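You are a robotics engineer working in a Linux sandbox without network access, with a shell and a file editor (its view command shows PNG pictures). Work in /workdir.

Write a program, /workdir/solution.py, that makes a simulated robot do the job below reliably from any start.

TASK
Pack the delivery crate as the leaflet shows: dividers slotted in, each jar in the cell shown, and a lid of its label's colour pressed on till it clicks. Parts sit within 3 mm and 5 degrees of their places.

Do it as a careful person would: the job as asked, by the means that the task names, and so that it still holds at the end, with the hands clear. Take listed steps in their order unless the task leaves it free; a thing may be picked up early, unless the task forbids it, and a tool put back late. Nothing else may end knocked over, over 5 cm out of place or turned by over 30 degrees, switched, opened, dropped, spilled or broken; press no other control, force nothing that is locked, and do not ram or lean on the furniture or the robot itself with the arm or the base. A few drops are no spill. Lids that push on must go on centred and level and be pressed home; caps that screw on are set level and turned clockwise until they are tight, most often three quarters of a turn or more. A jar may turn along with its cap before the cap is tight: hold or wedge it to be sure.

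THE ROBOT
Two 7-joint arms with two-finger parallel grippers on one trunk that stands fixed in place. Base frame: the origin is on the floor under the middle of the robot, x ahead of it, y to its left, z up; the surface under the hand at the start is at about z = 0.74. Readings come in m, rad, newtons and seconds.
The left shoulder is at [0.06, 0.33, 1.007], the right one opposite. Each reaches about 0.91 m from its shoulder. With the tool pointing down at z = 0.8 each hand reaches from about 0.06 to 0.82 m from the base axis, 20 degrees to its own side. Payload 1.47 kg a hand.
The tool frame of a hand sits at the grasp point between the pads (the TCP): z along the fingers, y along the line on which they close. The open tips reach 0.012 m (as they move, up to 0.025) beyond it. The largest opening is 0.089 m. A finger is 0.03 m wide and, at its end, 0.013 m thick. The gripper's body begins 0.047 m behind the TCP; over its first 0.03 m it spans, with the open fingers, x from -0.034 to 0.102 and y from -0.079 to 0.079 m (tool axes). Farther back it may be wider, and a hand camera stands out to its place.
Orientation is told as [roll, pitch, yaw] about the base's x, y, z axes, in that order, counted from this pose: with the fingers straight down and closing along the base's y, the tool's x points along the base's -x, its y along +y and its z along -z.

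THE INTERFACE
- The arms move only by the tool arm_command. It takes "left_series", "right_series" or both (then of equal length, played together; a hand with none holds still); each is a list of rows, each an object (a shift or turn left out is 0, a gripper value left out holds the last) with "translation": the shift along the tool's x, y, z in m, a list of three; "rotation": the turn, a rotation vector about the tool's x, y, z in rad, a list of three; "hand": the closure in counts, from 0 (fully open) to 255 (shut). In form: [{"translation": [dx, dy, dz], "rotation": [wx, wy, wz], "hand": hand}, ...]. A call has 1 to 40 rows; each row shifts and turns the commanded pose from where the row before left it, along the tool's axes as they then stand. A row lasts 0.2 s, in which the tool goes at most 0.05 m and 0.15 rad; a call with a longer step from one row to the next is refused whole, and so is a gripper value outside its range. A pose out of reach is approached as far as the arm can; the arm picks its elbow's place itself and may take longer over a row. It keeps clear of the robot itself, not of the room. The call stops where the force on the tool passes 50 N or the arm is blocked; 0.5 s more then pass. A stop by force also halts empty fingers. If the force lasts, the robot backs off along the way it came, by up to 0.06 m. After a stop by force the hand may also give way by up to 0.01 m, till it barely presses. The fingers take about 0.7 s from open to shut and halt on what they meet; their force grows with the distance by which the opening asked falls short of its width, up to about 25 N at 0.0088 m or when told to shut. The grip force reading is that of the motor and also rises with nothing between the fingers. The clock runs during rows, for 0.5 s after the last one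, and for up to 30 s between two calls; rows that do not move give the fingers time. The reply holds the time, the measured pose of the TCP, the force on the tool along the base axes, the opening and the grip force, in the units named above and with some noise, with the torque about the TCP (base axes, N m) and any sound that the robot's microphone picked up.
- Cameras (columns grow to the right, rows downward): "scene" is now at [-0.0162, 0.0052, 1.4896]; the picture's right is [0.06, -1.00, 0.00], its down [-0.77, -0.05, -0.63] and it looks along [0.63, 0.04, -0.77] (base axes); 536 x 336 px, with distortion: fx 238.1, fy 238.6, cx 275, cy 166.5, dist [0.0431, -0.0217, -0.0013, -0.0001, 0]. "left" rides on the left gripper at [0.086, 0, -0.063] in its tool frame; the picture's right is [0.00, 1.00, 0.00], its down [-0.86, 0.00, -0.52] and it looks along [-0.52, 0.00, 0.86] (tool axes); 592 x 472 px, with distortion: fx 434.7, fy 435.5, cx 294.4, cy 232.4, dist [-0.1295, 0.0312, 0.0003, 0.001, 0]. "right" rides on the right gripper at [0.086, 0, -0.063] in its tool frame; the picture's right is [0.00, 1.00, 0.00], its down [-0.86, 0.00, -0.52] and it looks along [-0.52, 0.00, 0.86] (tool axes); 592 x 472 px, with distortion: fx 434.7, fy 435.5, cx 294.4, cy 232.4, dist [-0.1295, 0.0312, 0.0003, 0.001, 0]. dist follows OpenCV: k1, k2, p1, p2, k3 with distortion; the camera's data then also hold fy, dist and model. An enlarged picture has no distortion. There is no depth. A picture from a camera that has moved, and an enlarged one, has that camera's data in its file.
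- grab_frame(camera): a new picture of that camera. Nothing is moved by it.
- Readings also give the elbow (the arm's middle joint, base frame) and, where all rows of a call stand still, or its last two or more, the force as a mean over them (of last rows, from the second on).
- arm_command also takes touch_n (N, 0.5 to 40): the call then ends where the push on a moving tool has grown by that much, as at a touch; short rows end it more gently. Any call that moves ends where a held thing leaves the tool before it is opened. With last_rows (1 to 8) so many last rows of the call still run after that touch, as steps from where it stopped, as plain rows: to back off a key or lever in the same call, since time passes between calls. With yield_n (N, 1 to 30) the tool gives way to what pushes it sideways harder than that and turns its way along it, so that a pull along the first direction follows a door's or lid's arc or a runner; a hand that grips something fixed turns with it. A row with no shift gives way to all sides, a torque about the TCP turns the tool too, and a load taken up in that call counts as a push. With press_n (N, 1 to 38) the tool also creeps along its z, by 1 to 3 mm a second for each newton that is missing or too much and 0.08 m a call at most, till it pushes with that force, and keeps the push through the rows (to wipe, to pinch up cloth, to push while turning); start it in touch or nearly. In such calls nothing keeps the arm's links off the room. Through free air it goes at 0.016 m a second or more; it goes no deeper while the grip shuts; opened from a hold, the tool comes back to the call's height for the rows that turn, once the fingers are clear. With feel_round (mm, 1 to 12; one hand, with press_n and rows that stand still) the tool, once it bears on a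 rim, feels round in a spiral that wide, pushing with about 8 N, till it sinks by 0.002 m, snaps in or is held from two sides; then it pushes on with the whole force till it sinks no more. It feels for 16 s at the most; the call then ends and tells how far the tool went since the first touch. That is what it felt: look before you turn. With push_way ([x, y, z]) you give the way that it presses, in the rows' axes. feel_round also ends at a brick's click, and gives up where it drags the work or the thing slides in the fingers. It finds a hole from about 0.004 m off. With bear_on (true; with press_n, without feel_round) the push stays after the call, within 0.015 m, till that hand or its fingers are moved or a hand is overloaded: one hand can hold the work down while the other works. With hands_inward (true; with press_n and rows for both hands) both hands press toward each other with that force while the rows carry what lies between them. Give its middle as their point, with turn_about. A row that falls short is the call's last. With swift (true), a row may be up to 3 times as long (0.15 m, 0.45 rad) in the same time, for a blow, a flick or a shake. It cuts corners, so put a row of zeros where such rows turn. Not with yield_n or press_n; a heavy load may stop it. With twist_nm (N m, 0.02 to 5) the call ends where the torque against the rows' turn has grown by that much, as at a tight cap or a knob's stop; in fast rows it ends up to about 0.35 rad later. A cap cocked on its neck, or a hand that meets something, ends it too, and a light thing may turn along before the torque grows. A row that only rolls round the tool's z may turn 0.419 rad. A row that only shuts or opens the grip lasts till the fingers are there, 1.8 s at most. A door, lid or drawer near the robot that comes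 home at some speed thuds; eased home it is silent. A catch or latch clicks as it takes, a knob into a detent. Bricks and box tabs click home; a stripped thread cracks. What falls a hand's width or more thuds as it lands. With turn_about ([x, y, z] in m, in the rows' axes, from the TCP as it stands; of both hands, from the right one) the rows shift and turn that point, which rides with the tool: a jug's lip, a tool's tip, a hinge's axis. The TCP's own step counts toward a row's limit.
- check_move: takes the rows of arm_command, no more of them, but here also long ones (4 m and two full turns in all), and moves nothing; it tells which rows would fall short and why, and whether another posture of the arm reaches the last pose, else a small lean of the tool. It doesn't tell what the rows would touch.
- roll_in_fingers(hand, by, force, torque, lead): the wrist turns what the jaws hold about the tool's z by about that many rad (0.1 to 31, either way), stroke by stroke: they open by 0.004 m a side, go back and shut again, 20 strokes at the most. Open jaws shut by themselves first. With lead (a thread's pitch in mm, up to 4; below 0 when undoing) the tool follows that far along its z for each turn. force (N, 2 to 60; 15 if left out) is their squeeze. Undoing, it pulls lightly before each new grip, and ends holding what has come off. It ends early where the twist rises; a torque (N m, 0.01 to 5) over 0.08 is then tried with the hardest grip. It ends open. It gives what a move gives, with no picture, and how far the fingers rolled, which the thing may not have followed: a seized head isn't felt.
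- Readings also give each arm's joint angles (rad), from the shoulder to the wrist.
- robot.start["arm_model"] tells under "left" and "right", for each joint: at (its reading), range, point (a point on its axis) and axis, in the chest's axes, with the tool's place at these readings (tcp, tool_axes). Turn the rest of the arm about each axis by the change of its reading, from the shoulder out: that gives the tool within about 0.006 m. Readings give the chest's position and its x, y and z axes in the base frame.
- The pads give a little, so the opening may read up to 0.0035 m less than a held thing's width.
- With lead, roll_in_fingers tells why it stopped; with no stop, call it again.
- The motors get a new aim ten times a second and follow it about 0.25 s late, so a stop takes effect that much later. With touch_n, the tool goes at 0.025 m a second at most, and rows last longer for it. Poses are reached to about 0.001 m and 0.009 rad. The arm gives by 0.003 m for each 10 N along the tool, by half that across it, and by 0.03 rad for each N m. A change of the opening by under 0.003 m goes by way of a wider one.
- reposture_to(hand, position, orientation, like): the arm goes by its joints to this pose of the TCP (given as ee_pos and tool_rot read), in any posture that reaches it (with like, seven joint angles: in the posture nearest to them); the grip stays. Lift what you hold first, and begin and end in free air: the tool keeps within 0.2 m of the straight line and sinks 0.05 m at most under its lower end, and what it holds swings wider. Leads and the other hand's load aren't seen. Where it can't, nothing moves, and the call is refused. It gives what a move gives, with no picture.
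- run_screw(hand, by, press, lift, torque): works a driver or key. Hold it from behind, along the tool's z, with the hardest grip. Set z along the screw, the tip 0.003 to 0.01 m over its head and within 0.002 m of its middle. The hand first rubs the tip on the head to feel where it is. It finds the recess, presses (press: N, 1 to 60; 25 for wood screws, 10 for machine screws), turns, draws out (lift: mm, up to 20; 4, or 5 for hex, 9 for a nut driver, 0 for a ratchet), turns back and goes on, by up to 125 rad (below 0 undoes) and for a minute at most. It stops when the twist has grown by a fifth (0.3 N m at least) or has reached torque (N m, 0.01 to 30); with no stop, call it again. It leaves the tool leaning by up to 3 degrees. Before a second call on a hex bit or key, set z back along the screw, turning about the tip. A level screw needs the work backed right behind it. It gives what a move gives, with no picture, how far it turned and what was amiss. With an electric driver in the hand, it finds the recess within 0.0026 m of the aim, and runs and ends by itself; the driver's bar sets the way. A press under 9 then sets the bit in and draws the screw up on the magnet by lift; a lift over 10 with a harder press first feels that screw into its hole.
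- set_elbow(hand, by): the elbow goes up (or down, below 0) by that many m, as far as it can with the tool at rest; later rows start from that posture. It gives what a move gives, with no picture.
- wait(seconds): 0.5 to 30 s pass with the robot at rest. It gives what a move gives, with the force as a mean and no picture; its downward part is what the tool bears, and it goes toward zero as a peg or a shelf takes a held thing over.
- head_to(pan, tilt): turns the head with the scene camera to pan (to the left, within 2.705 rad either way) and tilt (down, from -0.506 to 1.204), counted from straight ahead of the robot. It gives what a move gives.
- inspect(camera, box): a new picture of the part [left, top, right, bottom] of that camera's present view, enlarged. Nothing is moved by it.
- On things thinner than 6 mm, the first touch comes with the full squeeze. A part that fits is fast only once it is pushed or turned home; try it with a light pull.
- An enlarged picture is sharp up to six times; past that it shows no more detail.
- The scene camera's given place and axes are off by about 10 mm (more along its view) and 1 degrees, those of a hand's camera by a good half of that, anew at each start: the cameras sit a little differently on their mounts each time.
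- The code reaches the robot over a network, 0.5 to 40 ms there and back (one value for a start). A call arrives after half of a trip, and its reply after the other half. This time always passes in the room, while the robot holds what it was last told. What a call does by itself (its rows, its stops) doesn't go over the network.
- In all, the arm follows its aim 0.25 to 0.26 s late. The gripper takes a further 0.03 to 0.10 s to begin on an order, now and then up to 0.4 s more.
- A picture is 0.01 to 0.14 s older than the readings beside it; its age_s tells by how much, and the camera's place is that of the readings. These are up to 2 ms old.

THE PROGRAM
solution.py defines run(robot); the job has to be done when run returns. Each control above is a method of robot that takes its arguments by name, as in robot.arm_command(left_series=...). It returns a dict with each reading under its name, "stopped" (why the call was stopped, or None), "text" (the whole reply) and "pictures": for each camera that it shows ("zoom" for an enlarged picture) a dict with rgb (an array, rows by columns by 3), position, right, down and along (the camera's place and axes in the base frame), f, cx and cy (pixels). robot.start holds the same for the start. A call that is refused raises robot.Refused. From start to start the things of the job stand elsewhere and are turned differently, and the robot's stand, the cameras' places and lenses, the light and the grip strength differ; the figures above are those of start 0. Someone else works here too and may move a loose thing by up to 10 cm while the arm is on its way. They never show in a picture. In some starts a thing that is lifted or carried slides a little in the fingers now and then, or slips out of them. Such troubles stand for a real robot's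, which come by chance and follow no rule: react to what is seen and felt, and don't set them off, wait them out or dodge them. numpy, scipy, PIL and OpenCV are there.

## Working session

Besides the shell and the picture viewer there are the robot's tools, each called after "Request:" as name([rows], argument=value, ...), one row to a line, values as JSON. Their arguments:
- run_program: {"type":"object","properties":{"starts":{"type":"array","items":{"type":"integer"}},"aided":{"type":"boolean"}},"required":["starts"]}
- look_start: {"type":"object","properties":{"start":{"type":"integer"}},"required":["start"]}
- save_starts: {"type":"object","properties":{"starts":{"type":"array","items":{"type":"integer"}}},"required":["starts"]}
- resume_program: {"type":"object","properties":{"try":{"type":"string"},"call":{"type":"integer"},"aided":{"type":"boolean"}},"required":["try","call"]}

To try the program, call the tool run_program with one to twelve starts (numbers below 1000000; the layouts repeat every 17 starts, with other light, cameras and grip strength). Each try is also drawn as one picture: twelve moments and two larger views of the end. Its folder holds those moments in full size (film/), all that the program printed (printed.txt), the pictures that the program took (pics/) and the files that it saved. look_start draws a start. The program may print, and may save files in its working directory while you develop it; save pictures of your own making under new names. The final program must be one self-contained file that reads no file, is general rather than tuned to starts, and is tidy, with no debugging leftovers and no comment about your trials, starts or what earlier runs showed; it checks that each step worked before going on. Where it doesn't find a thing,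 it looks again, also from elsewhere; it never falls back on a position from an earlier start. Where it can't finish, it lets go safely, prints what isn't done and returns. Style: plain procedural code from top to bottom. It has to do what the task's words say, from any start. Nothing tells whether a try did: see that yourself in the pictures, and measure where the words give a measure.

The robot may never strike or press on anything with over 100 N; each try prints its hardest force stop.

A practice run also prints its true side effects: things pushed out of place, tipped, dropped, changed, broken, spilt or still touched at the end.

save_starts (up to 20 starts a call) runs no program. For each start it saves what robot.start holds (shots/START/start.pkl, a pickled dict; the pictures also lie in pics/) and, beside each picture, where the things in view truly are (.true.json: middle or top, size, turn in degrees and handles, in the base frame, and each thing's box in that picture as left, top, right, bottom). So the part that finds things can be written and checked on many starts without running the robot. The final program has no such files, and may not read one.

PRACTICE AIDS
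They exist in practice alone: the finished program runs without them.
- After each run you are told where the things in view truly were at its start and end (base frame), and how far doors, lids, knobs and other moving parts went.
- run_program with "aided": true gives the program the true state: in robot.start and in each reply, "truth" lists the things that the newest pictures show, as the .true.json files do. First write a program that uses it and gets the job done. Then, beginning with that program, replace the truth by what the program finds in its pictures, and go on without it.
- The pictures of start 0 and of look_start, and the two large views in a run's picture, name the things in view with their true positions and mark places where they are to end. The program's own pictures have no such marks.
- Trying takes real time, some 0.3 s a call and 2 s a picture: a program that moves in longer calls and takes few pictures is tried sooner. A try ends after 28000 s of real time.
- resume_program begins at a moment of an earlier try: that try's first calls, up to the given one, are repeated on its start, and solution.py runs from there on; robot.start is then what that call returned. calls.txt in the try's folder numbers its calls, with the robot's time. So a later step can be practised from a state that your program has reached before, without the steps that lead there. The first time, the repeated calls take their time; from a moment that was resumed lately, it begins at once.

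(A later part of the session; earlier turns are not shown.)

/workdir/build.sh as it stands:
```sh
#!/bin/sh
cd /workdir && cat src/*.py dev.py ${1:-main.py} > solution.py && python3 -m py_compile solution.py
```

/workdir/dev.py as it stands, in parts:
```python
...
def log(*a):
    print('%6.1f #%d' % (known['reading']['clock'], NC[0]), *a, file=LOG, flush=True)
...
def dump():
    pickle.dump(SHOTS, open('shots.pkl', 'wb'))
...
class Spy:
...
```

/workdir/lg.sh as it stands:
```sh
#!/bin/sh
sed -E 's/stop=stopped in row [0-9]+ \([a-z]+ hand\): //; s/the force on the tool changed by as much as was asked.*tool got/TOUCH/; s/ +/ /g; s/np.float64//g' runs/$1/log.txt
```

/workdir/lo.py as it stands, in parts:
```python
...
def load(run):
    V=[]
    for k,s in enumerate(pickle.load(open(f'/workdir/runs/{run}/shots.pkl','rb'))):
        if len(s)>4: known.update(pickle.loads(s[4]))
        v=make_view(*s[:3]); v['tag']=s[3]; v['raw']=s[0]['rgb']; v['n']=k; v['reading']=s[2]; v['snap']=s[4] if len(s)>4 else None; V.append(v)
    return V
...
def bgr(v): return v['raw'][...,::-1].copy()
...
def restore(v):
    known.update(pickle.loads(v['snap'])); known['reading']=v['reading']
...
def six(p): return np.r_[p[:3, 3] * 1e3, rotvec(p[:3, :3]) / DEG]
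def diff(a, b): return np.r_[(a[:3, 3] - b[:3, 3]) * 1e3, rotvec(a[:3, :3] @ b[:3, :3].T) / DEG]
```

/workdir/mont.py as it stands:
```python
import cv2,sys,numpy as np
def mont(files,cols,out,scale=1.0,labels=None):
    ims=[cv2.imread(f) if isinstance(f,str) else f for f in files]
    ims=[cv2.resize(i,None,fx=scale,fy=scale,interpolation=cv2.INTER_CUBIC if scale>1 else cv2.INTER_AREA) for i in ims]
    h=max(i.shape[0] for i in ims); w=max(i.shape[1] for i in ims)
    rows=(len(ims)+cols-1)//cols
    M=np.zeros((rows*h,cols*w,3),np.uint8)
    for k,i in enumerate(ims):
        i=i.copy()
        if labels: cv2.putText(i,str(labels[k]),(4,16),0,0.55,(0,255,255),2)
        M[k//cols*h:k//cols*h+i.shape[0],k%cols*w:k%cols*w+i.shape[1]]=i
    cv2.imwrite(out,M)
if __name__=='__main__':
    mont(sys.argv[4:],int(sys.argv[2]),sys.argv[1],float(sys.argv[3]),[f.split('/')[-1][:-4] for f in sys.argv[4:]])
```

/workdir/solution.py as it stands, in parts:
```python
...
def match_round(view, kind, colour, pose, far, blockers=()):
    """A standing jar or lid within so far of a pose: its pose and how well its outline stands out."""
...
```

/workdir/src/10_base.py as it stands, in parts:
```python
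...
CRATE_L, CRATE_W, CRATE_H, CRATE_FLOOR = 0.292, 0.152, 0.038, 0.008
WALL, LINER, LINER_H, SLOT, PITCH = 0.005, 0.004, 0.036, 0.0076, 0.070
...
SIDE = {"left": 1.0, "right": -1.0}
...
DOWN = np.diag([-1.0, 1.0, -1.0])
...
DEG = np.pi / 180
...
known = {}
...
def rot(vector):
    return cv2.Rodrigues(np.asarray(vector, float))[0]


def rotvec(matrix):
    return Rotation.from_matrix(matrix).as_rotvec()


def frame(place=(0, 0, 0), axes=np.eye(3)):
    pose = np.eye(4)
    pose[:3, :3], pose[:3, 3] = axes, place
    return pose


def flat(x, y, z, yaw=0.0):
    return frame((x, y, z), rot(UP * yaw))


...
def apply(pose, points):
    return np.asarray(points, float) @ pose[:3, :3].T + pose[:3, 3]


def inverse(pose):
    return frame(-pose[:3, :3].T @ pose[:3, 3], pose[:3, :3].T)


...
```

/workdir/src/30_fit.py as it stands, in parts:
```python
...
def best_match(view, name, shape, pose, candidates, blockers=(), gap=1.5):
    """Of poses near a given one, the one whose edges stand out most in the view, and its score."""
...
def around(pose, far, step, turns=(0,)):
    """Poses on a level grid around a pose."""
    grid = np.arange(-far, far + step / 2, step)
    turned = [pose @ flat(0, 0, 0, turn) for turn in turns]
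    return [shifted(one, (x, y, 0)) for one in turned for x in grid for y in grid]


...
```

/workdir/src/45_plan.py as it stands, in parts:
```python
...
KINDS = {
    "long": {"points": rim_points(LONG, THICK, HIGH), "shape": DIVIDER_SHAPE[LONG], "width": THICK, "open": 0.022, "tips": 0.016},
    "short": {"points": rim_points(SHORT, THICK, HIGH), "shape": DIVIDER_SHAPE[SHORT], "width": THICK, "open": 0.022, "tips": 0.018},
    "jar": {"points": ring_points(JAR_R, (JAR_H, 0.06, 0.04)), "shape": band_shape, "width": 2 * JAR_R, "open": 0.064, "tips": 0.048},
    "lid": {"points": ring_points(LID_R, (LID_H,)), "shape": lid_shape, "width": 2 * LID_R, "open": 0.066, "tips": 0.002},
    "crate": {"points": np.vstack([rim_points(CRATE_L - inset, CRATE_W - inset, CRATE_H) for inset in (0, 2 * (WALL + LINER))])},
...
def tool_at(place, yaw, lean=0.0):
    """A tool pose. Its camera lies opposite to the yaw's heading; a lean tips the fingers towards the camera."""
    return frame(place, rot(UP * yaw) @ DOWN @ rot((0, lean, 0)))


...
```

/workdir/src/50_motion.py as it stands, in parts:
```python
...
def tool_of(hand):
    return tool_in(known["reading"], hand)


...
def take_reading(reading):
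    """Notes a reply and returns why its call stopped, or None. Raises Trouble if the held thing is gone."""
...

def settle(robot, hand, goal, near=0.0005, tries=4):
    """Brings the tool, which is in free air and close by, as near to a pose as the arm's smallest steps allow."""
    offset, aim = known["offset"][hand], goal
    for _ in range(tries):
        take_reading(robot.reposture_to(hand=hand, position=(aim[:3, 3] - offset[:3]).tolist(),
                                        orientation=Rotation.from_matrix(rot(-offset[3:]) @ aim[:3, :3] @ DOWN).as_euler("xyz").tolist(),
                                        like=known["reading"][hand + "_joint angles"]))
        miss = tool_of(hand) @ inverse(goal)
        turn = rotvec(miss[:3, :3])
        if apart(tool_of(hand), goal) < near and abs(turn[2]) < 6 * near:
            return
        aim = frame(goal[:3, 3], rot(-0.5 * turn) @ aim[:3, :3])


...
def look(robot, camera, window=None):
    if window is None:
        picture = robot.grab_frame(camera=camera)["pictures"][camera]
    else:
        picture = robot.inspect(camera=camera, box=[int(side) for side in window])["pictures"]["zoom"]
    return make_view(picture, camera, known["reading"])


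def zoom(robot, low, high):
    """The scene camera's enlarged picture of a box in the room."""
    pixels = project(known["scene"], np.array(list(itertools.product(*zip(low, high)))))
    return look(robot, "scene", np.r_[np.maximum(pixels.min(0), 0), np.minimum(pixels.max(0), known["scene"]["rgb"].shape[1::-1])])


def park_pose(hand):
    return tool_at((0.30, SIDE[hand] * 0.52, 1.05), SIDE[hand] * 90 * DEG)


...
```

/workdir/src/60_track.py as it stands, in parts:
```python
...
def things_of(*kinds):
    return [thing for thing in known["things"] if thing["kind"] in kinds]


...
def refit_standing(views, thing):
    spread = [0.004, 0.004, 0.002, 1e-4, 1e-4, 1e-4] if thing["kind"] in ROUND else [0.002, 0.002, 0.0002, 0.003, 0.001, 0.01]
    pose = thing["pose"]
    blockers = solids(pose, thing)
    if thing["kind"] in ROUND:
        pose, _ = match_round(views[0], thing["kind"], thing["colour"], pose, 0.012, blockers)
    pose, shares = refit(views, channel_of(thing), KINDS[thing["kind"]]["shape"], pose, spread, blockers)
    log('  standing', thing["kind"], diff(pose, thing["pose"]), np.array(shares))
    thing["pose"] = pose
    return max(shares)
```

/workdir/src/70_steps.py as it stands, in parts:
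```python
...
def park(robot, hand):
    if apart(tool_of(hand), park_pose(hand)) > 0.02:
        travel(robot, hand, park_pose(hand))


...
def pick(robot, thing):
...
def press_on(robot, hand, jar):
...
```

View /workdir/start0/pics/000_scene.png

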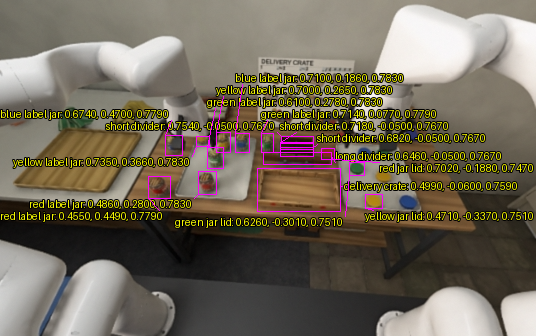

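```bash
cd /workdir && cat > t16.py <<'E'
from lo import *
ims=[]
for run in ['009_start5','009_start8','009_start16','006_start2','006_start14','006_start0']:
    V=load(run); v=[v for v in V if v['tag']=='zf'][0]; ims.append(bgr(v)); print(v['raw'].shape)
mont(ims,2,'tmp/a.png',1.0)
E
python3 t16.py; python3 -c "
import json
T=json.load(open('/workdir/shots/2/pics/000_scene.true.json'))
print(T.keys())
for t in T['things']: print(t)
"; ls runs; ./lg.sh 009_start16 | tail -60
```

```text
(332, 536, 3)
(332, 536, 3)
(332, 536, 3)
(332, 536, 3)
(332, 536, 3)
(332, 536, 3)
dict_keys(['time_s', 'things'])
{'name': 'delivery crate', 'centre': [0.509, -0.009, 0.759], 'size': [0.292, 0.152, 0.038], 'yaw': -91.0, 'tilt': 0, 'foot_top_z': [0.74, 0.778], 'box': [237, 166, 324, 207]}
{'name': 'long divider', 'centre': [0.64, 0.012, 0.767], 'size': [0.28, 0.006, 0.042], 'yaw': -83.0, 'tilt': 0, 'foot_top_z': [0.746, 0.788], 'box': [239, 151, 311, 165]}
{'name': 'short divider', 'centre': [0.676, 0.017, 0.767], 'size': [0.14, 0.006, 0.042], 'yaw': -83.0, 'tilt': 0, 'foot_top_z': [0.746, 0.788], 'box': [257, 146, 291, 157]}
{'name': 'short divider', 'centre': [0.712, 0.021, 0.767], 'size': [0.14, 0.006, 0.042], 'yaw': -83.0, 'tilt': 0, 'foot_top_z': [0.746, 0.788], 'box': [256, 140, 290, 149]}
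{'name': 'short divider', 'centre': [0.747, 0.026, 0.767], 'size': [0.14, 0.006, 0.042], 'yaw': -83.0, 'tilt': 0, 'foot_top_z': [0.746, 0.788], 'box': [255, 134, 289, 143]}
{'name': 'yellow label jar', 'centre': [0.597, 0.4, 0.783], 'size': [0.052, 0.052, 0.078], 'yaw': 58.0, 'tilt': 0, 'foot_top_z': [0.744, 0.822], 'box': [163, 152, 183, 174]}
{'name': 'red label jar', 'centre': [0.69, 0.401, 0.783], 'size': [0.052, 0.052, 0.078], 'yaw': 93.0, 'tilt': 0, 'foot_top_z': [0.744, 0.822], 'box': [179, 137, 189, 155]}
{'name': 'green label jar', 'centre': [0.916, 0.236, 0.779], 'size': [0.052, 0.052, 0.078], 'yaw': 174.0, 'tilt': 0, 'foot_top_z': [0.74, 0.818], 'box': [222, 102, 235, 121]}
{'name': 'blue label jar', 'centre': [0.496, 0.219, 0.783], 'size': [0.052, 0.052, 0.078], 'yaw': -4.0, 'tilt': 0, 'foot_top_z': [0.744, 0.822], 'box': [207, 173, 225, 197]}
{'name': 'green label jar', 'centre': [0.453, 0.478, 0.779], 'size': [0.052, 0.052, 0.078], 'yaw': 57.0, 'tilt': 0, 'foot_top_z': [0.74, 0.818], 'box': [126, 184, 151, 206]}
{'name': 'yellow label jar', 'centre': [0.7, 0.315, 0.783], 'size': [0.052, 0.052, 0.078], 'yaw': -65.0, 'tilt': 0, 'foot_top_z': [0.744, 0.822], 'box': [193, 136, 210, 155]}
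{'name': 'blue label jar', 'centre': [0.6, 0.231, 0.783], 'size': [0.052, 0.052, 0.078], 'yaw': -115.0, 'tilt': 0, 'foot_top_z': [0.744, 0.822], 'box': [210, 151, 226, 174]}
{'name': 'red label jar', 'centre': [0.522, 0.312, 0.783], 'size': [0.052, 0.052, 0.078], 'yaw': 92.0, 'tilt': 0, 'foot_top_z': [0.744, 0.822], 'box': [182, 166, 201, 190]}
{'name': 'yellow jar lid', 'centre': [0.5, -0.315, 0.751], 'size': [0.055, 0.055, 0.014], 'yaw': -90.0, 'tilt': 0, 'foot_top_z': [0.744, 0.758], 'box': [357, 184, 373, 198]}
{'name': 'red jar lid', 'centre': [0.603, -0.234, 0.751], 'size': [0.055, 0.055, 0.014], 'yaw': -138.0, 'tilt': 0, 'foot_top_z': [0.744, 0.758], 'box': [331, 162, 346, 175]}
{'name': 'green jar lid', 'centre': [0.718, -0.512, 0.747], 'size': [0.055, 0.055, 0.014], 'yaw': -25.0, 'tilt': 0, 'foot_top_z': [0.74, 0.754], 'box': [397, 145, 409, 154]}
002_start0
003_start14
004_start14
005_start0
006_start0
006_start13
006_start14
006_start2
007_start0
007_start5
008_start0
009_start16
009_start5
009_start8
 309.3 #205 -> [-0.3 -0.14 29.93 0.36 -0.05 -0.05] stop=stopped long as the tool got F=[0.1, 0.2, -0.5] T=[0.03, 0.0, 0.0] w=6.0 g=27 
 310.5 #206 rest [-0.3 -0.14 29.93 0.36 -0.05 -0.11] stop=None F=[0.21, -0.14, -0.44] T=[0.0, 0.03, -0.04] w=6.0 g=28 [0.99 0.04 0.16]
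 312.6 #208 try 0.0 0.0006 [ 0.22 0.36 44.23 -0.16 0.04 -0.14]
 318.6 #211 -> [-0.18 -0.04 24.83 -0.16 0.04 -0.14] stop=stopped ong as the tool got F=[0.3, 0.2, 0.1] T=[0.01, 0.02, 0.03] w=6.0 g=27 
 319.7 #212 rest [-0.08 0.06 24.93 -0.16 0.04 -0.14] stop=None F=[-0.12, -0.05, -0.06] T=[0.0, -0.01, 0.01] w=6.0 g=28 [0.99 0.04 0.16]
 322.0 #214 try 0.0 -0.0006 [ 0.17 -0.14 44.73 -0.1 -0.02 -0.13]
 327.7 #217 -> [ 0.07 -0.04 26.13 -0.1 -0.02 -0.13] stop=stopped as the tool got F=[0.7, -1.5, -0.5] T=[0.01, -0.01, 0.01] w=6.0 g=27 
 328.9 #218 rest [ 0.17 -0.04 26.23 -0.1 -0.02 -0.13] stop=None F=[-0.12, -0.24, -0.07] T=[-0.03, 0.01, 0.01] w=6.0 g=27 [0.99 0.04 0.16]
 331.2 #220 try 0.0 0 [-0.06 0.26 44.03 -0.1 -0.02 -0.13]
 343.5 #226 -> [ 1.14 0.46 1.63 -0.02 -0.47 -0.12] stop=stopped as the tool got F=[-0.3, -0.2, 1.6] T=[0.02, -0.15, -0.02] w=6.0 g=27 
 349.1 #231 crate [-0.19 -0.22 -0. -0. -0. -0.09] [0.9 0.98]
 349.1 #231 standing short [ 1.12 0.69 -0.06 0.02 -0. -0. ] [0.9 0.88]
 349.1 #231 grasp jar yellow left [638. 349. 812.1] lean 0 yaw 135 room 19.8
 357.5 #235 standing jar [-1.28 -1.68 -0.49 0. 0. -0. ] [0.2]
 365.6 #240 down [-0.25 -0.05 -0.51 0.11 -0.04 -0.04] stop=None F=[0.3, -0.3, -0.3] T=[-0.01, 0.04, 0.01] w=64.1 g=0 
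 367.2 #242 shut [ 0.04 0.38 -0.2 0.1 -0.04 -0.03] stop=None F=[0.1, 0.03, 1.31] T=[-0.02, 0.06, -0.03] w=51.5 g=28 
 370.0 #243 place room 0.007410841681733688
 373.9 #247 held [-0.71 0.08 1.1 -0.02 1.23 0. ] [0.73]
 373.9 #247 crate [-0.05 0.22 -0. -0. -0. -0.06] [0.63 0.97]
 381.1 #251 down [-0.08 -0.2 -1.13 -0.28 -0.27 -0.13] as the tool got F=[-0.7, -0.4, 0.3] T=[-0.02, 0.0, -0.02] w=51.5 g=28 
 381.1 #252 held [ 0.58 0.02 0.3 -0.01 -0.47 -0. ] [0.66]
 385.1 #256 crate [ 0.07 -0.01 -0. -0. -0. 0. ] [0.81 0.96]
 385.1 #256 standing jar [ 0.8 0.41 0.66 0. -0. -0. ] [0.49]
 385.1 #256 grasp jar red left [412. 334. 812.1] lean 0 yaw 135 room 12.4
 389.4 #259 standing jar [-0.06 -0.79 0.32 -0. -0. 0. ] [0.3]
 397.4 #264 down [-0.27 0.21 -0.42 0.14 0. -0.04] stop=None F=[0.7, -0.9, 0.3] T=[-0.02, -0.01, -0.01] w=64.4 g=0 
 398.8 #266 shut [-0.09 0.32 -0.19 0.14 0.02 -0.04] stop=None F=[-0.01, -0.18, 0.12] T=[0.0, 0.0, 0.02] w=51.6 g=28 
 401.5 #267 place room 0.007226587118349465
 406.3 #271 held [-0.72 0.22 1.12 -0.03 0.81 0. ] [0.67]
 406.3 #271 crate [-0.19 0. -0. 0. -0. 0.07] [0.84 0.95]
 413.9 #275 down [ 0.36 -0.29 -0.26 -0.07 -0.25 0.16] s the tool got F=[-0.1, -0.5, 0.4] T=[-0.01, -0.05, 0.01] w=51.6 g=27 
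 413.9 #276 held [-0.32 -0.1 1.72 0.02 -1.1 0. ] [0.54]
 417.9 #280 crate [ 0.06 -0.06 -0. 0. -0. -0.02] [0.88 0.92]
 417.9 #280 standing jar [-2.52 -1.19 -0.02 0. 0. -0. ] [0.11]
 417.9 #280 grasp jar green left [493. 362. 812.1] lean 0 yaw 135 room 26.6
 422.7 #283 standing jar [ 0.24 -0.54 0.97 -0. -0. 0. ] [0.44]
 430.6 #288 down [-0.05 -0.4 -0.21 0.11 0.28 0.19] stop=None F=[-0.1, 0.3, -0.2] T=[0.0, 0.01, 0.0] w=64.4 g=0 
 432.0 #290 shut [-0.01 0.11 -0.14 0.06 -0.25 -0.2 ] stop=None F=[-0.17, -0.03, 0.19] T=[0.0, 0.03, 0.01] w=51.5 g=28 
 434.7 #291 place room 0.007234034984573954
 439.2 #295 held [-0.94 0.21 0.39 -0.03 0.78 0. ] [0.64]
 439.2 #295 crate [-0.06 -0.03 -0. 0. -0. 0.03] [0.9 0.92]
 446.1 #299 down [-0.04 0.05 -0.18 -0.11 -0.28 0.19] as the tool got F=[-0.7, 0.2, -0.2] T=[-0.02, -0.03, 0.0] w=51.5 g=28 
 446.1 #300 held [ 1.02 -0.03 0.64 0.01 -1.13 0. ] [0.38]
 450.1 #304 crate [ 0.12 0.03 -0. 0. -0. -0.02] [0.94 0.91]
 450.1 #304 standing jar [-5.77 7.51 0.2 -0. -0. -0. ] [0.13]
 450.1 #304 grasp jar blue left [446. 255. 812.1] lean 0 yaw 135 room 31.7
 454.9 #307 standing jar [-0.45 0.53 -0.91 0. 0. -0. ] [0.33]
 462.8 #312 down [ 0.39 -0.23 0.01 0.06 -0.1 -0.1 ] stop=None F=[0.8, -0.7, 0.1] T=[-0.01, 0.0, -0.02] w=64.6 g=0 
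 464.4 #314 shut [ 0.35 -0.31 0.2 0.06 -0.1 -0.11] stop=None F=[-0.16, -0.17, 0.07] T=[0.0, 0.0, 0.0] w=51.9 g=28 
 467.2 #315 place room 0.007592566010651298
 472.3 #319 held [-0.52 0.14 0.89 -0.02 0.82 0. ] [0.66]
 472.3 #319 crate [-0.19 0.03 -0. 0. -0. 0.01] [0.95 0.9 ]
 479.6 #323 down [ 0.26 -0.2 -1.6 -0.08 -0.08 0.13] s the tool got F=[0.0, -0.7, -0.7] T=[-0.04, -0.01, 0.01] w=51.9 g=29 
 479.6 #324 held [ 2.57 0.12 -2.86 -0.01 0.01 0. ] [0.33]
 483.6 #328 crate [ 0.16 0.02 -0. 0. -0. 0. ] [0.89 0.87]
 483.6 #328 standing jar [ 1.32 -1.27 -0.03 0. -0. -0. ] [0.16]
 483.6 #328 grasp lid yellow right [ 435.79 -337.52 764.69] lean 0 yaw -135 room 45.0
 492.1 #332 standing lid [-2.42 0.98 0.48 0. -0. -0. ] [0.83]
 498.3 #336 down [ 0.47 0.41 8.19 -0.04 0.14 0.11] TOUCH F=[1.0, -0.9, -1.1] T=[-0.04, 0.01, 0.01] w=65.5 g=0 
 498.3 #336 TROUBLE the fingers met something stopped in row 10 (right hand): TOUCH [0.3039, 0.5204, 1.0532] [0.434, -0.3352, 0.7734]
```

View /workdir/tmp/a.png

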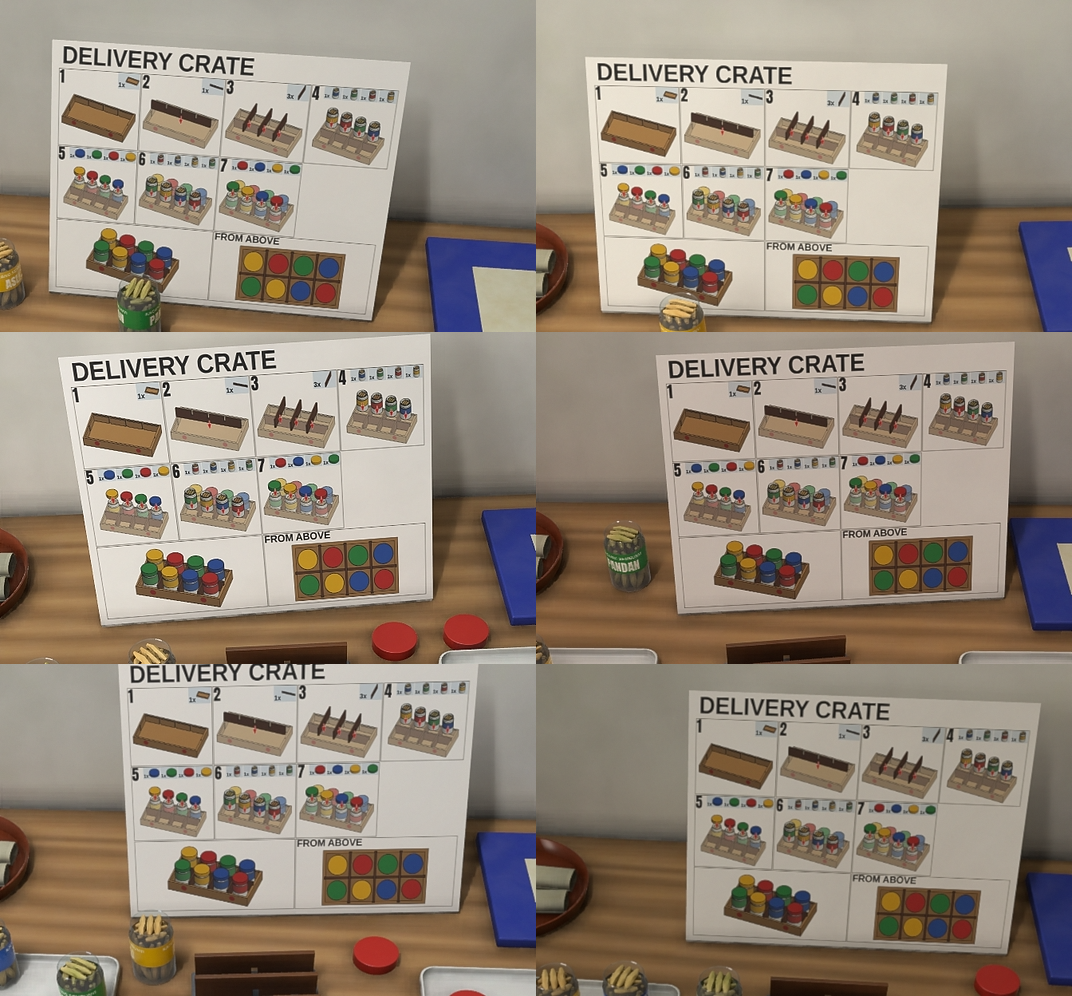

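```bash
cd /workdir && ls runs/009_start16 && tail -5 runs/009_start16/calls.txt && cat > t17.py <<'E'
from lo import *
V=load('009_start16')
ims=[bgr(v) for v in V if v['tag']=='zr']+[bgr(v) for v in V if v['tag']=='side' and v['camera']=='right']+[bgr(v) for v in V if v['tag']=='hover'][-1:]
mont(ims,2,'tmp/a.png',1.0)
restore(V[-2])
for t in things_of('lid','jar'): print(t['kind'],t['colour'],six(t['pose'])[:3],t.get('packed'))
E
python3 t17.py
```

```text
calls.txt
film
film.png
log.txt
pics
printed.txt
shots.pkl
solution.py
state_div_231.pkl
state_jars0_328.pkl
state_survey_46.pkl
text.txt
337 499.7 s arm_command
338 502.2 s arm_command
339 502.3 s grab_frame
340 504.8 s arm_command
341 504.9 s inspect
jar yellow [483.95 105.3  748.59] True
jar red [483.67  33.77 747.91] True
jar green [646. 265. 742.] None
jar blue [ 493.59 -106.18  747.89] True
jar green [483.46 -27.46 748.13] True
jar yellow [673. 150. 742.] None
jar blue [559. 276. 742.] None
jar red [609. 425. 742.] None
lid red [ 746.45 -132.9   741.38] None
lid red [ 754.8  -221.95  741.34] None
lid yellow [ 433.38 -336.54  741.66] None
lid yellow [ 547.32 -313.42  741.25] None
lid green [ 416.82 -496.93  741.36] None
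lid green [ 552.53 -233.08  741.41] None
lid blue [ 452.22 -232.92  741.18] None
lid blue [ 638.82 -401.91  741.42] None
```

View /workdir/tmp/a.png

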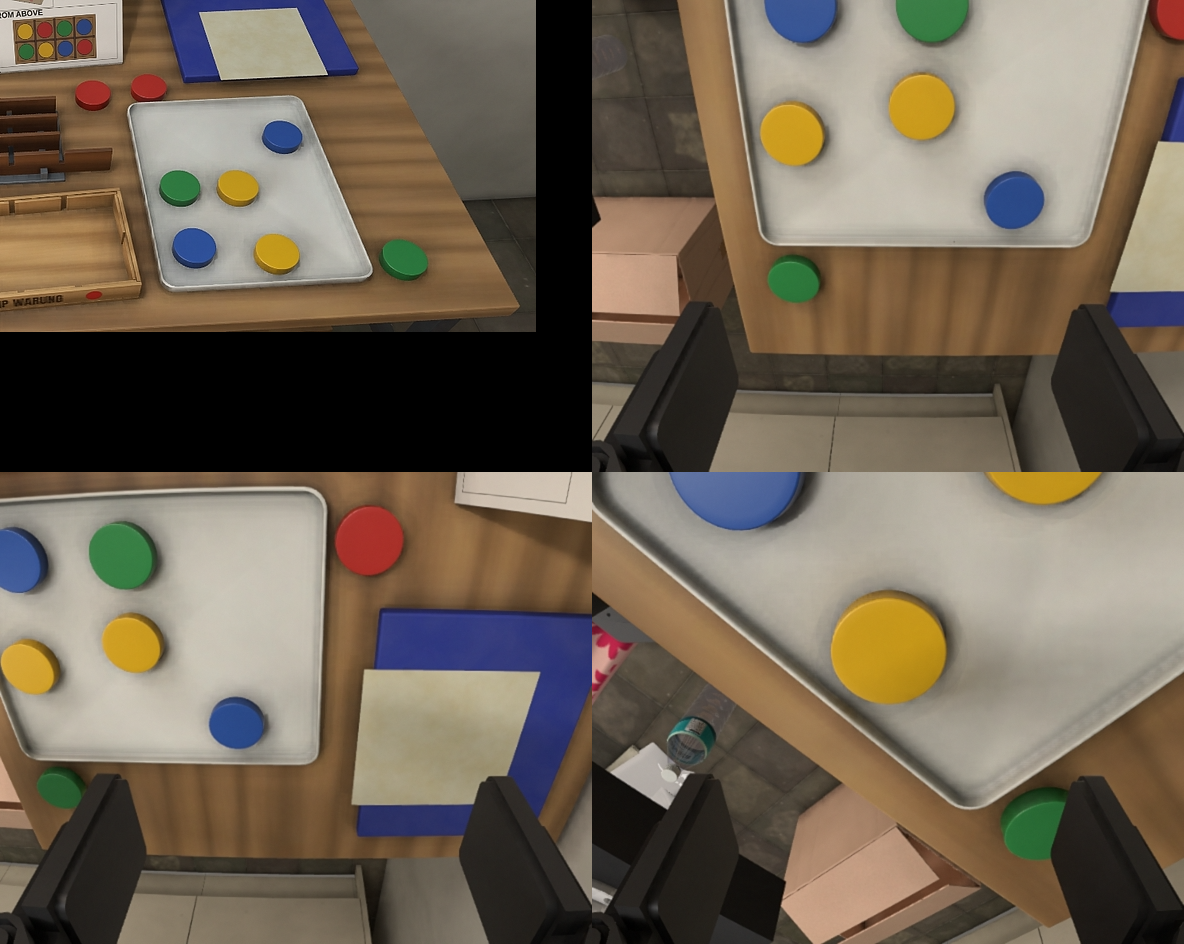

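```bash
cd /workdir && cp main.py main_old2.py && python3 - <<'E'
import re
s=open('src/60_track.py').read()
s=s.replace('''pose, _ = match_round(views[0], thing["kind"], thing["colour"], pose, 0.012, blockers)''','''pose, _ = best_match(views[0], thing["colour"], KINDS[thing["kind"]]["shape"], pose, around(pose, 0.012, 0.001), blockers, 2.5)''')
open('src/60_track.py','w').write(s)
E
cat > main_lid.py <<'E'
def run(robot):
    robot=Spy(robot)
    try:
        known.update(pickle.loads(open('/workdir/runs/009_start16/state_jars0_328.pkl','rb').read())); known['reading']=robot.start
        known['scene']=look(robot,'scene')
        jars=sorted([t for t in things_of('jar') if t.get('packed')],key=lambda t:-t['pose'][1,3])
        for k,j in enumerate(jars): j['pose']=known['crate']['pose']@flat((k-1.5)*PITCH,PITCH/2,CRATE_FLOOR)
        L=things_of('lid')
        for lid,jar in ((L[3],jars[0]),(L[0],jars[1]),(L[5],jars[2]),(L[7],jars[3])):
            press_on(robot,pick(robot,lid),jar)
        for h in SIDE: park(robot,h)
        known['tag']='end'; m=known['crate']['pose'][:3,3]; zoom(robot,m-(0.1,0.165,0),m+(0.1,0.165,0.1))
    except Trouble as e: print(e)
    finally: dump()
E
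./build.sh main_lid.py
```

```text
(no output)
```

Request:
resume_program(try="009_start16", call=328, aided=true)

```text
start 16: the program ran to its end; ended at 507 s after 16 calls; force stops 0; side effects: cr lid0 is still touched; picture: runs/010_start16/film.png
truly, at the start (base frame, m): delivery crate middle [0.453, -0.001, 0.759], turned -87.0 degrees; long divider middle [0.596, 0.0, 0.767], turned -90.0 degrees; short divider middle [0.632, 0.0, 0.767], turned -90.0 degrees; short divider middle [0.668, 0.0, 0.767], turned -90.0 degrees; short divider middle [0.704, 0.0, 0.767], turned -90.0 degrees; yellow label jar middle [0.638, 0.349, 0.783], turned 73.0 degrees; red label jar middle [0.412, 0.334, 0.783], turned -83.0 degrees; green label jar middle [0.646, 0.265, 0.783], turned -62.0 degrees; blue label jar middle [0.446, 0.255, 0.783], turned -112.0 degrees; green label jar middle [0.493, 0.362, 0.783], turned 172.0 degrees; yellow label jar middle [0.673, 0.15, 0.779], turned 140.0 degrees; blue label jar middle [0.559, 0.276, 0.783], turned -15.0 degrees; red label jar middle [0.609, 0.425, 0.783], turned -84.0 degrees; yellow jar lid middle [0.545, -0.311, 0.751], turned -93.0 degrees; red jar lid middle [0.755, -0.221, 0.747], turned -96.0 degrees; green jar lid middle [0.55, -0.231, 0.751], turned -90.0 degrees
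truly, at the end (base frame, m): delivery crate middle [0.453, -0.001, 0.759], turned -88.0 degrees; long divider middle [0.453, -0.001, 0.769], turned -88.0 degrees; short divider middle [0.45, 0.069, 0.769], turned -178.0 degrees; short divider middle [0.453, -0.001, 0.769], turned -178.0 degrees; short divider middle [0.455, -0.071, 0.769], turned -178.0 degrees; yellow label jar middle [0.484, 0.105, 0.787], turned 101.0 degrees; red label jar middle [0.486, 0.036, 0.787], turned -79.0 degrees; green label jar middle [0.646, 0.265, 0.783], turned -62.0 degrees; blue label jar middle [0.493, -0.105, 0.787], turned -115.0 degrees; green label jar middle [0.489, -0.034, 0.787], turned 170.0 degrees; yellow label jar middle [0.673, 0.15, 0.779], turned 140.0 degrees; blue label jar middle [0.559, 0.276, 0.783], turned -15.0 degrees; red label jar middle [0.609, 0.425, 0.783], turned -84.0 degrees; yellow jar lid middle [0.487, 0.099, 0.875], turned -86.0 degrees; red jar lid middle [0.755, -0.221, 0.747], turned -96.0 degrees; green jar lid middle [0.55, -0.231, 0.751], turned -90.0 degrees
the right arm did not arrive: it fell short
```

```bash
cd /workdir && ./lg.sh 010_start16; tail -32 runs/010_start16/text.txt | cut -c1-700; cat > show.py <<'E'
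from lo import *
run=sys.argv[1]; V=load(run); sel=sys.argv[3:]
S=[v for v in V if (not sel) or v['tag'] in sel or str(v['n']) in sel]
mont([bgr(v) for v in S],3,'tmp/a.png',float(sys.argv[2]),['%d %s'%(v['n'],v['tag']) for v in S])
E
python3 show.py 010_start16 0.8
```

```text
 480.9 #1 grasp lid yellow right [ 547.32 -313.42 764.75] lean 0 yaw -135 room 18.6
 489.6 #5 standing lid [-2.93 1.24 1.09 0. -0. 0. ] [0.86]
 497.7 #10 down [ 0.45 0.34 0.24 0.04 -0.1 -0. ] stop=None F=[1.2, -0.3, -0.4] T=[-0.02, -0.01, -0.03] w=65.7 g=0 
 499.1 #12 shut [ 0.35 0.31 0.27 -0.04 -0.18 0. ] stop=None F=[-0.16, 0.0, 0.62] T=[0.0, 0.0, 0.0] w=54.7 g=28 
 501.8 #13 place room 0.0060989467463709104
right_width: 0.0547
right_grip_force: 28.0
right_joint angles: [3.063, -1.22, -1.599, 1.47, -1.22, 1.58, 0.48]
right_elbow: [0.3386, -0.3001, 1.1054]
right hand out of reach, approached as far as the arm can: row 1 (row 1: joint 1 at its end (1 is at the shoulder); short by 0.008 m and 0.0 rad)
right joints allow a turn about the tool's z of: [2.443, -3.491]
chest position: [-0.0002, 0.0, 1.0069]
chest axes: [[1.0, 0.0, 0.0], [0.0, 1.0, 0.0], [0.0, 0.0, 1.0]]
head pan, tilt: [-0.047, 0.922]
#16 arm_command {'right_series': 4} 
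 clock: 506.5
left_ee_pos: [0.3028, 0.5195, 1.0548]
left_tool_rot: [0.002, -0.003, 1.566]
left_contact_force: [-0.2, 1.0, 0.8]
left_torque: [-0.02, -0.03, -0.02]
left_width: 0.06
left_grip_force: 0.0
left_joint angles: [0.735, -1.11, -0.785, 2.248, -0.709, 1.791, -1.442]
left_elbow: [-0.0976, 0.5233, 1.1709]
right_ee_pos: [0.4869, 0.0992, 0.89]
right_tool_rot: [-0.001, 0.002, -2.234]
right_contact_force: [0.1, 0.5, -0.7]
right_torque: [-0.04, -0.01, 0.0]
right_width: 0.0547
right_grip_force: 27.8
right_joint angles: [3.065, -1.239, -1.578, 1.466, -1.239, 1.597, 0.483]
right_elbow: [0.3407, -0.2993, 1.1013]
right hand out of reach, approached as far as the arm can: row 1 (row 1: joint 1 at its end (1 is at the shoulder); short by 0.007 m and 0.0 rad)
right joints allow a turn about the tool's z of: [2.443, -3.491]
chest position: [-0.0002, 0.0, 1.0069]
chest axes: [[1.0, 0.0, 0.0], [0.0, 1.0, 0.0], [0.0, 0.0, 1.0]]
head pan, tilt: [-0.047, 0.922]
```

View /workdir/tmp/a.png

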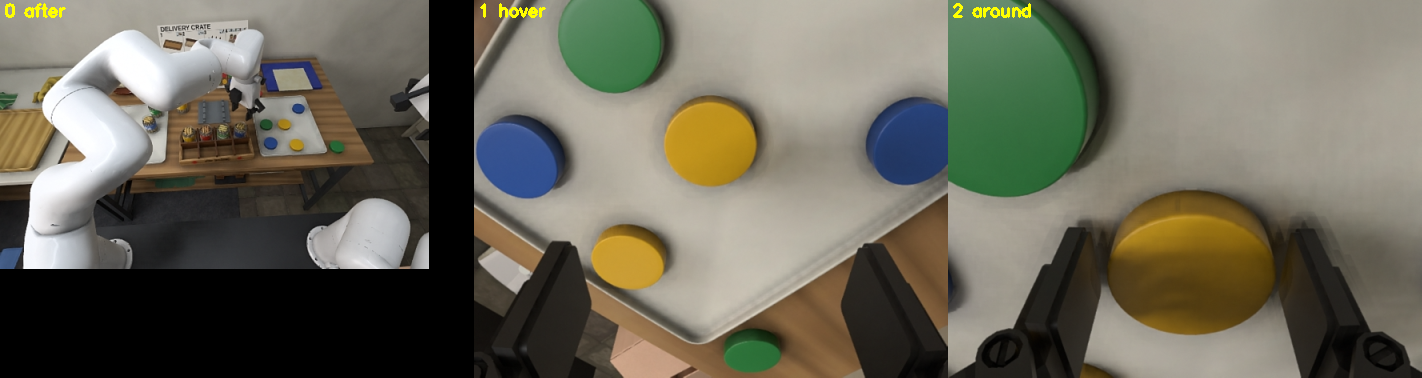

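```bash
cd /workdir && cat > kin.py <<'E'
from lo import *
S=pickle.load(open('/workdir/shots/0/start.pkl','rb'))
M=S['arm_model']
def fk(hand,q):
    m=M[hand]; T=np.eye(4); pts=[]; axes=[]
    for j,a in zip(m['joints'],q):
        p=np.array(j['point']); ax=np.array(j['axis']); pts.append(apply(T,p)+(0,0,1.007)); axes.append(T[:3,:3]@ax)
        T=T@frame(p)@frame(axes=rot(ax*(a-j['at'])))@frame(-p)
    return frame((0,0,1.007))@T@frame(m['tcp'],np.array(m['tool_axes']).T),np.array(pts),np.array(axes)
if __name__=='__main__':
    for h in SIDE:
        print(h,{k:v for k,v in M[h].items() if k!='joints'})
        for j in M[h]['joints']: print(j)
    np.set_printoptions(precision=3)
    print(fk('right',[3.065, -1.239, -1.578, 1.466, -1.239, 1.597, 0.483]))
E
python3 kin.py; for r in 009_start16 009_start5 009_start8; do for h in left right; do grep "${h}_joint angles" runs/$r/text.txt | python3 -c "
import sys,numpy as np
Q=np.array([eval(l.split(':')[1]) for l in sys.stdin]); print('$r $h',Q.min(0),Q.max(0))"; done; done
```

```text
left {'at': [1.4947, -0.56252, -1.09118, 2.12162, -0.50894, 1.335, -2.53684], 'range': [[-3.05433, 3.05433], [-2.02458, 2.05949], [-3.05433, 3.05433], [-0.05236, 3.15905], [-3.05433, 3.05433], [-1.65806, 3.10669], [-3.05433, 3.05433]], 'point': [[0.06, 0.33, 0.0], [0.06, 0.33, 0.0], [0.0481, 0.4858, 0.2478], [0.0961, 0.4689, 0.2608], [0.4046, 0.3017, 0.2468], [0.4046, 0.3017, 0.2468], [0.4673, 0.2586, 0.1499]], 'axis': [[0.0, 0.0, -1.0], [0.9971, 0.076, 0.0], [0.0405, -0.5318, -0.8459], [0.4031, 0.7833, -0.4732], [-0.8003, 0.5525, 0.2329], [0.5683, 0.8228, 0.0008], [-0.001, -0.0003, 1.0]], 'slides': [False, False, False, False, False, False, False], 'tcp': [0.4674, 0.2586, 0.0001], 'tool_axes': [[-1.0, -0.0003, -0.001], [-0.0003, 1.0, 0.0003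], [0.001, 0.0003, -1.0]]}
009_start16 left [ 0.033 -1.372 -2.005  0.778 -1.166  0.953 -1.904] [2.95  0.728 0.014 2.555 0.391 2.032 2.168]
009_start16 right [ 0.435 -1.196 -2.803  0.752 -0.785  0.374 -2.457] [ 2.464  1.045 -0.389  2.546  0.808  1.845  1.759]
009_start5 left [ 0.202 -1.421 -1.925  0.775 -1.115  0.935 -1.799] [ 2.779  0.742 -0.127  2.313  0.232  2.073  2.136]
009_start5 right [ 0.45  -0.969 -2.805  0.756 -0.6    0.908 -2.454] [ 2.421  0.822 -0.747  2.327  0.648  1.71   1.792]
009_start8 left [ 0.077 -1.461 -2.044  0.696 -1.363  0.819 -1.873] [3.063 0.771 0.021 2.328 0.155 2.039 2.215]
009_start8 right [ 0.358 -1.534 -1.021  0.759 -0.937  0.976 -2.754] [ 1.431  0.777 -0.389  2.307  0.384  2.204  2.204]Traceback (most recent call last):
  File "/workdir/kin.py", line 13, in <module>
    for j in M[h]['joints']: print(j)
             ~~~~^^^^^^^^^^
KeyError: 'joints'
```

```bash
cd /workdir && cat > kin.py <<'E'
from lo import *
S=pickle.load(open('/workdir/shots/0/start.pkl','rb'))
M=S['arm_model']
def fk(hand,q):
    m=M[hand]; T=np.eye(4); pts=[]; axes=[]
    for p,ax,at,a in zip(m['point'],m['axis'],m['at'],q):
        p=np.array(p); ax=np.array(ax); pts.append(apply(T,p)+(0,0,1.007)); axes.append(T[:3,:3]@ax)
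        T=T@frame(p)@frame(axes=rot(ax*(a-at)))@frame(-p)
    return frame((0,0,1.007))@T@frame(m['tcp'],np.array(m['tool_axes']).T),np.array(pts),np.array(axes)
def ik(hand,tool,q0,fix=(2,)):
    r=np.array(M[hand]['range'])
    def f(q):
        T=fk(hand,q)[0]; return np.r_[T[:3,3]-tool[:3,3],0.3*rotvec(T[:3,:3]@tool[:3,:3].T),0.01*(q-q0)[list(fix)]]
    s=optimize.least_squares(f,q0,bounds=r.T); return s.x,np.linalg.norm(s.fun[:6])
if __name__=='__main__':
    for h in SIDE:
        print(h,M[h]['range'],M[h]['axis'][0])
        print(six(fk(h,np.zeros(7))[0]),fk(h,np.zeros(7))[1])
        for p,yaw in(((0.30,.52,1.05),90),((0.5,0,0.85),90),((0.5,0,0.85),180),((0.5,0,0.85),270),((0.5,-.15,0.85),135),((0.75,.3,0.8),135),((0.4,.5,0.8),135)):
            tool=tool_at((p[0],SIDE[h]*p[1],p[2]),SIDE[h]*yaw*DEG)
            q,e=ik(h,tool,np.array([0,0,0,1.5,0,1.5,0.])); print(p,yaw,q,'%.4f'%e,fk(h,q)[1][3])
E
python3 kin.py
```

```text
left [[-3.05433, 3.05433], [-2.02458, 2.05949], [-3.05433, 3.05433], [-0.05236, 3.15905], [-3.05433, 3.05433], [-1.65806, 3.10669], [-3.05433, 3.05433]] [0.0, 0.0, -1.0]
[ -41.06  330.14 1889.29    0.     -0.01 -180.  ] [[ 0.06  0.33  1.01]
 [ 0.06  0.33  1.01]
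 [ 0.06  0.33  1.3 ]
 [ 0.11  0.33  1.3 ]
 [ 0.04  0.33  1.64]
 [ 0.04  0.33  1.64]
 [-0.04  0.33  1.74]]
(0.3, 0.52, 1.05) 90 [-0.67 -0.59 -0.    2.34  0.    1.4  -2.24] 0.0000 [-0.03  0.26  1.28]
(0.5, 0, 0.85) 90 [ 0.64  0.4   0.    1.87 -0.    0.87 -0.93] 0.0000 [0.19 0.23 1.26]
(0.5, 0, 0.85) 180 [ 0.64  0.4   0.    1.87 -0.    0.87  0.64] 0.0000 [0.19 0.23 1.26]
(0.5, 0, 0.85) 270 [ 0.64  0.4  -0.    1.87 -0.    0.87  2.21] 0.0000 [0.19 0.23 1.26]
(0.5, -0.15, 0.85) 135 [ 0.83  0.74  0.    1.32 -0.    1.08  0.04] 0.0000 [0.22 0.16 1.19]
(0.75, 0.3, 0.8) 135 [ 0.04  0.98  0.    1.04  0.    1.12 -0.74] 0.0000 [0.33 0.32 1.13]
(0.4, 0.5, 0.8) 135 [-0.46  0.02 -0.    2.57 -0.    0.55 -1.25] 0.0000 [0.11 0.36 1.3 ]
right [[-3.05433, 3.05433], [-2.02458, 2.05949], [-3.05433, 3.05433], [-0.05236, 3.15905], [-3.05433, 3.05433], [-1.65806, 3.10669], [-3.05433, 3.05433]] [0.0, 0.0, 1.0]
[ -41.21 -330.   1889.33    0.02    0.   -180.  ] [[ 0.06 -0.33  1.01]
 [ 0.06 -0.33  1.01]
 [ 0.06 -0.33  1.3 ]
 [ 0.11 -0.33  1.3 ]
 [ 0.03 -0.33  1.64]
 [ 0.03 -0.33  1.64]
 [-0.04 -0.33  1.74]]
(0.3, 0.52, 1.05) 90 [-0.67 -0.59 -0.    2.34 -0.    1.4  -2.24] 0.0000 [-0.03 -0.26  1.28]
(0.5, 0, 0.85) 90 [ 0.64  0.4   0.    1.87 -0.    0.87 -0.93] 0.0000 [ 0.19 -0.23  1.26]
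(0.5, 0, 0.85) 180 [ 0.64  0.4   0.    1.87 -0.    0.87  0.64] 0.0000 [ 0.19 -0.23  1.26]
(0.5, 0, 0.85) 270 [ 0.64  0.4  -0.    1.87 -0.    0.87  2.21] 0.0000 [ 0.19 -0.23  1.26]
(0.5, -0.15, 0.85) 135 [ 0.83  0.74  0.    1.32 -0.    1.08  0.04] 0.0000 [ 0.22 -0.16  1.19]
(0.75, 0.3, 0.8) 135 [ 0.04  0.98  0.    1.04 -0.    1.12 -0.74] 0.0000 [ 0.33 -0.32  1.13]
(0.4, 0.5, 0.8) 135 [-0.46  0.02 -0.    2.57 -0.    0.55 -1.25] 0.0000 [ 0.11 -0.36  1.3 ]
```

```bash
cd /workdir && python3 - <<'E'
s=open('src/50_motion.py').read()
s=s.replace('''def settle(robot''','''def reposture(robot, hand, tool, like):
    offset = known["offset"][hand]
    angles = Rotation.from_matrix(rot(-offset[3:]) @ tool[:3, :3] @ DOWN).as_euler("xyz")
    return take_reading(robot.reposture_to(hand=hand, position=(tool[:3, 3] - offset[:3]).tolist(),
                                           orientation=angles.tolist(), like=list(like)))


def settle(robot''')
a=s.index('    offset, aim = known["offset"][hand], goal'); b=s.index('        miss = tool_of(hand) @ inverse(goal)')
s=s[:a]+'''    aim = goal
    for _ in range(tries):
        reposture(robot, hand, aim, known["reading"][hand + "_joint angles"])
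'''+s[b:]
open('src/50_motion.py','w').write(s)
s=open('main_lid.py').read()
s=s.replace('''        L=things_of''','''        for h in SIDE:
            park(robot,h); reposture(robot,h,park_pose(h),[-0.67,-0.59,0,2.34,0,1.4,-2.24]); log(h,known['reading'][h+'_joint angles'],diff(tool_of(h),park_pose(h)))
        L=things_of''').replace('''            press_on(robot,pick(robot,lid),jar)''','''            pick(robot,lid); log(known['reading']['right_joint angles']); press_on(robot,'right',jar); log(known['reading']['right_joint angles'])''')
open('main_lid.py','w').write(s)
E
./build.sh main_lid.py
```

```text
(no output)
```

Request:
resume_program(try="009_start16", call=328, aided=true)

```text
start 16: the program ran to its end; ended at 627 s after 110 calls; force stops 0; side effects: none; picture: runs/011_start16/film.png
truly, at the start (base frame, m): delivery crate middle [0.453, -0.001, 0.759], turned -87.0 degrees; long divider middle [0.596, 0.0, 0.767], turned -90.0 degrees; short divider middle [0.632, 0.0, 0.767], turned -90.0 degrees; short divider middle [0.668, 0.0, 0.767], turned -90.0 degrees; short divider middle [0.704, 0.0, 0.767], turned -90.0 degrees; yellow label jar middle [0.638, 0.349, 0.783], turned 73.0 degrees; red label jar middle [0.412, 0.334, 0.783], turned -83.0 degrees; green label jar middle [0.646, 0.265, 0.783], turned -62.0 degrees; blue label jar middle [0.446, 0.255, 0.783], turned -112.0 degrees; green label jar middle [0.493, 0.362, 0.783], turned 172.0 degrees; yellow label jar middle [0.673, 0.15, 0.779], turned 140.0 degrees; blue label jar middle [0.559, 0.276, 0.783], turned -15.0 degrees; red label jar middle [0.609, 0.425, 0.783], turned -84.0 degrees; yellow jar lid middle [0.545, -0.311, 0.751], turned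 -93.0 degrees; red jar lid middle [0.755, -0.221, 0.747], turned -96.0 degrees; green jar lid middle [0.55, -0.231, 0.751], turned -90.0 degrees
truly, at the end (base frame, m): delivery crate middle [0.453, -0.001, 0.759], turned -88.0 degrees; long divider middle [0.453, -0.001, 0.769], turned -88.0 degrees; short divider middle [0.45, 0.069, 0.769], turned -178.0 degrees; short divider middle [0.453, -0.001, 0.769], turned -178.0 degrees; short divider middle [0.455, -0.071, 0.769], turned -178.0 degrees; yellow label jar middle [0.483, 0.105, 0.787], turned 101.0 degrees; red label jar middle [0.486, 0.036, 0.787], turned -79.0 degrees; green label jar middle [0.646, 0.265, 0.783], turned -62.0 degrees; blue label jar middle [0.494, -0.102, 0.787], turned -115.0 degrees; green label jar middle [0.488, -0.035, 0.787], turned 170.0 degrees; yellow label jar middle [0.673, 0.15, 0.779], turned 140.0 degrees; blue label jar middle [0.559, 0.276, 0.783], turned -15.0 degrees; red label jar middle [0.609, 0.425, 0.783], turned -84.0 degrees; yellow jar lid middle [0.483, 0.105, 0.822], turned -86.0 degrees; red jar lid middle [0.755, -0.221, 0.747], turned -96.0 degrees; green jar lid middle [0.488, -0.035, 0.822], turned -82.0 degrees
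```

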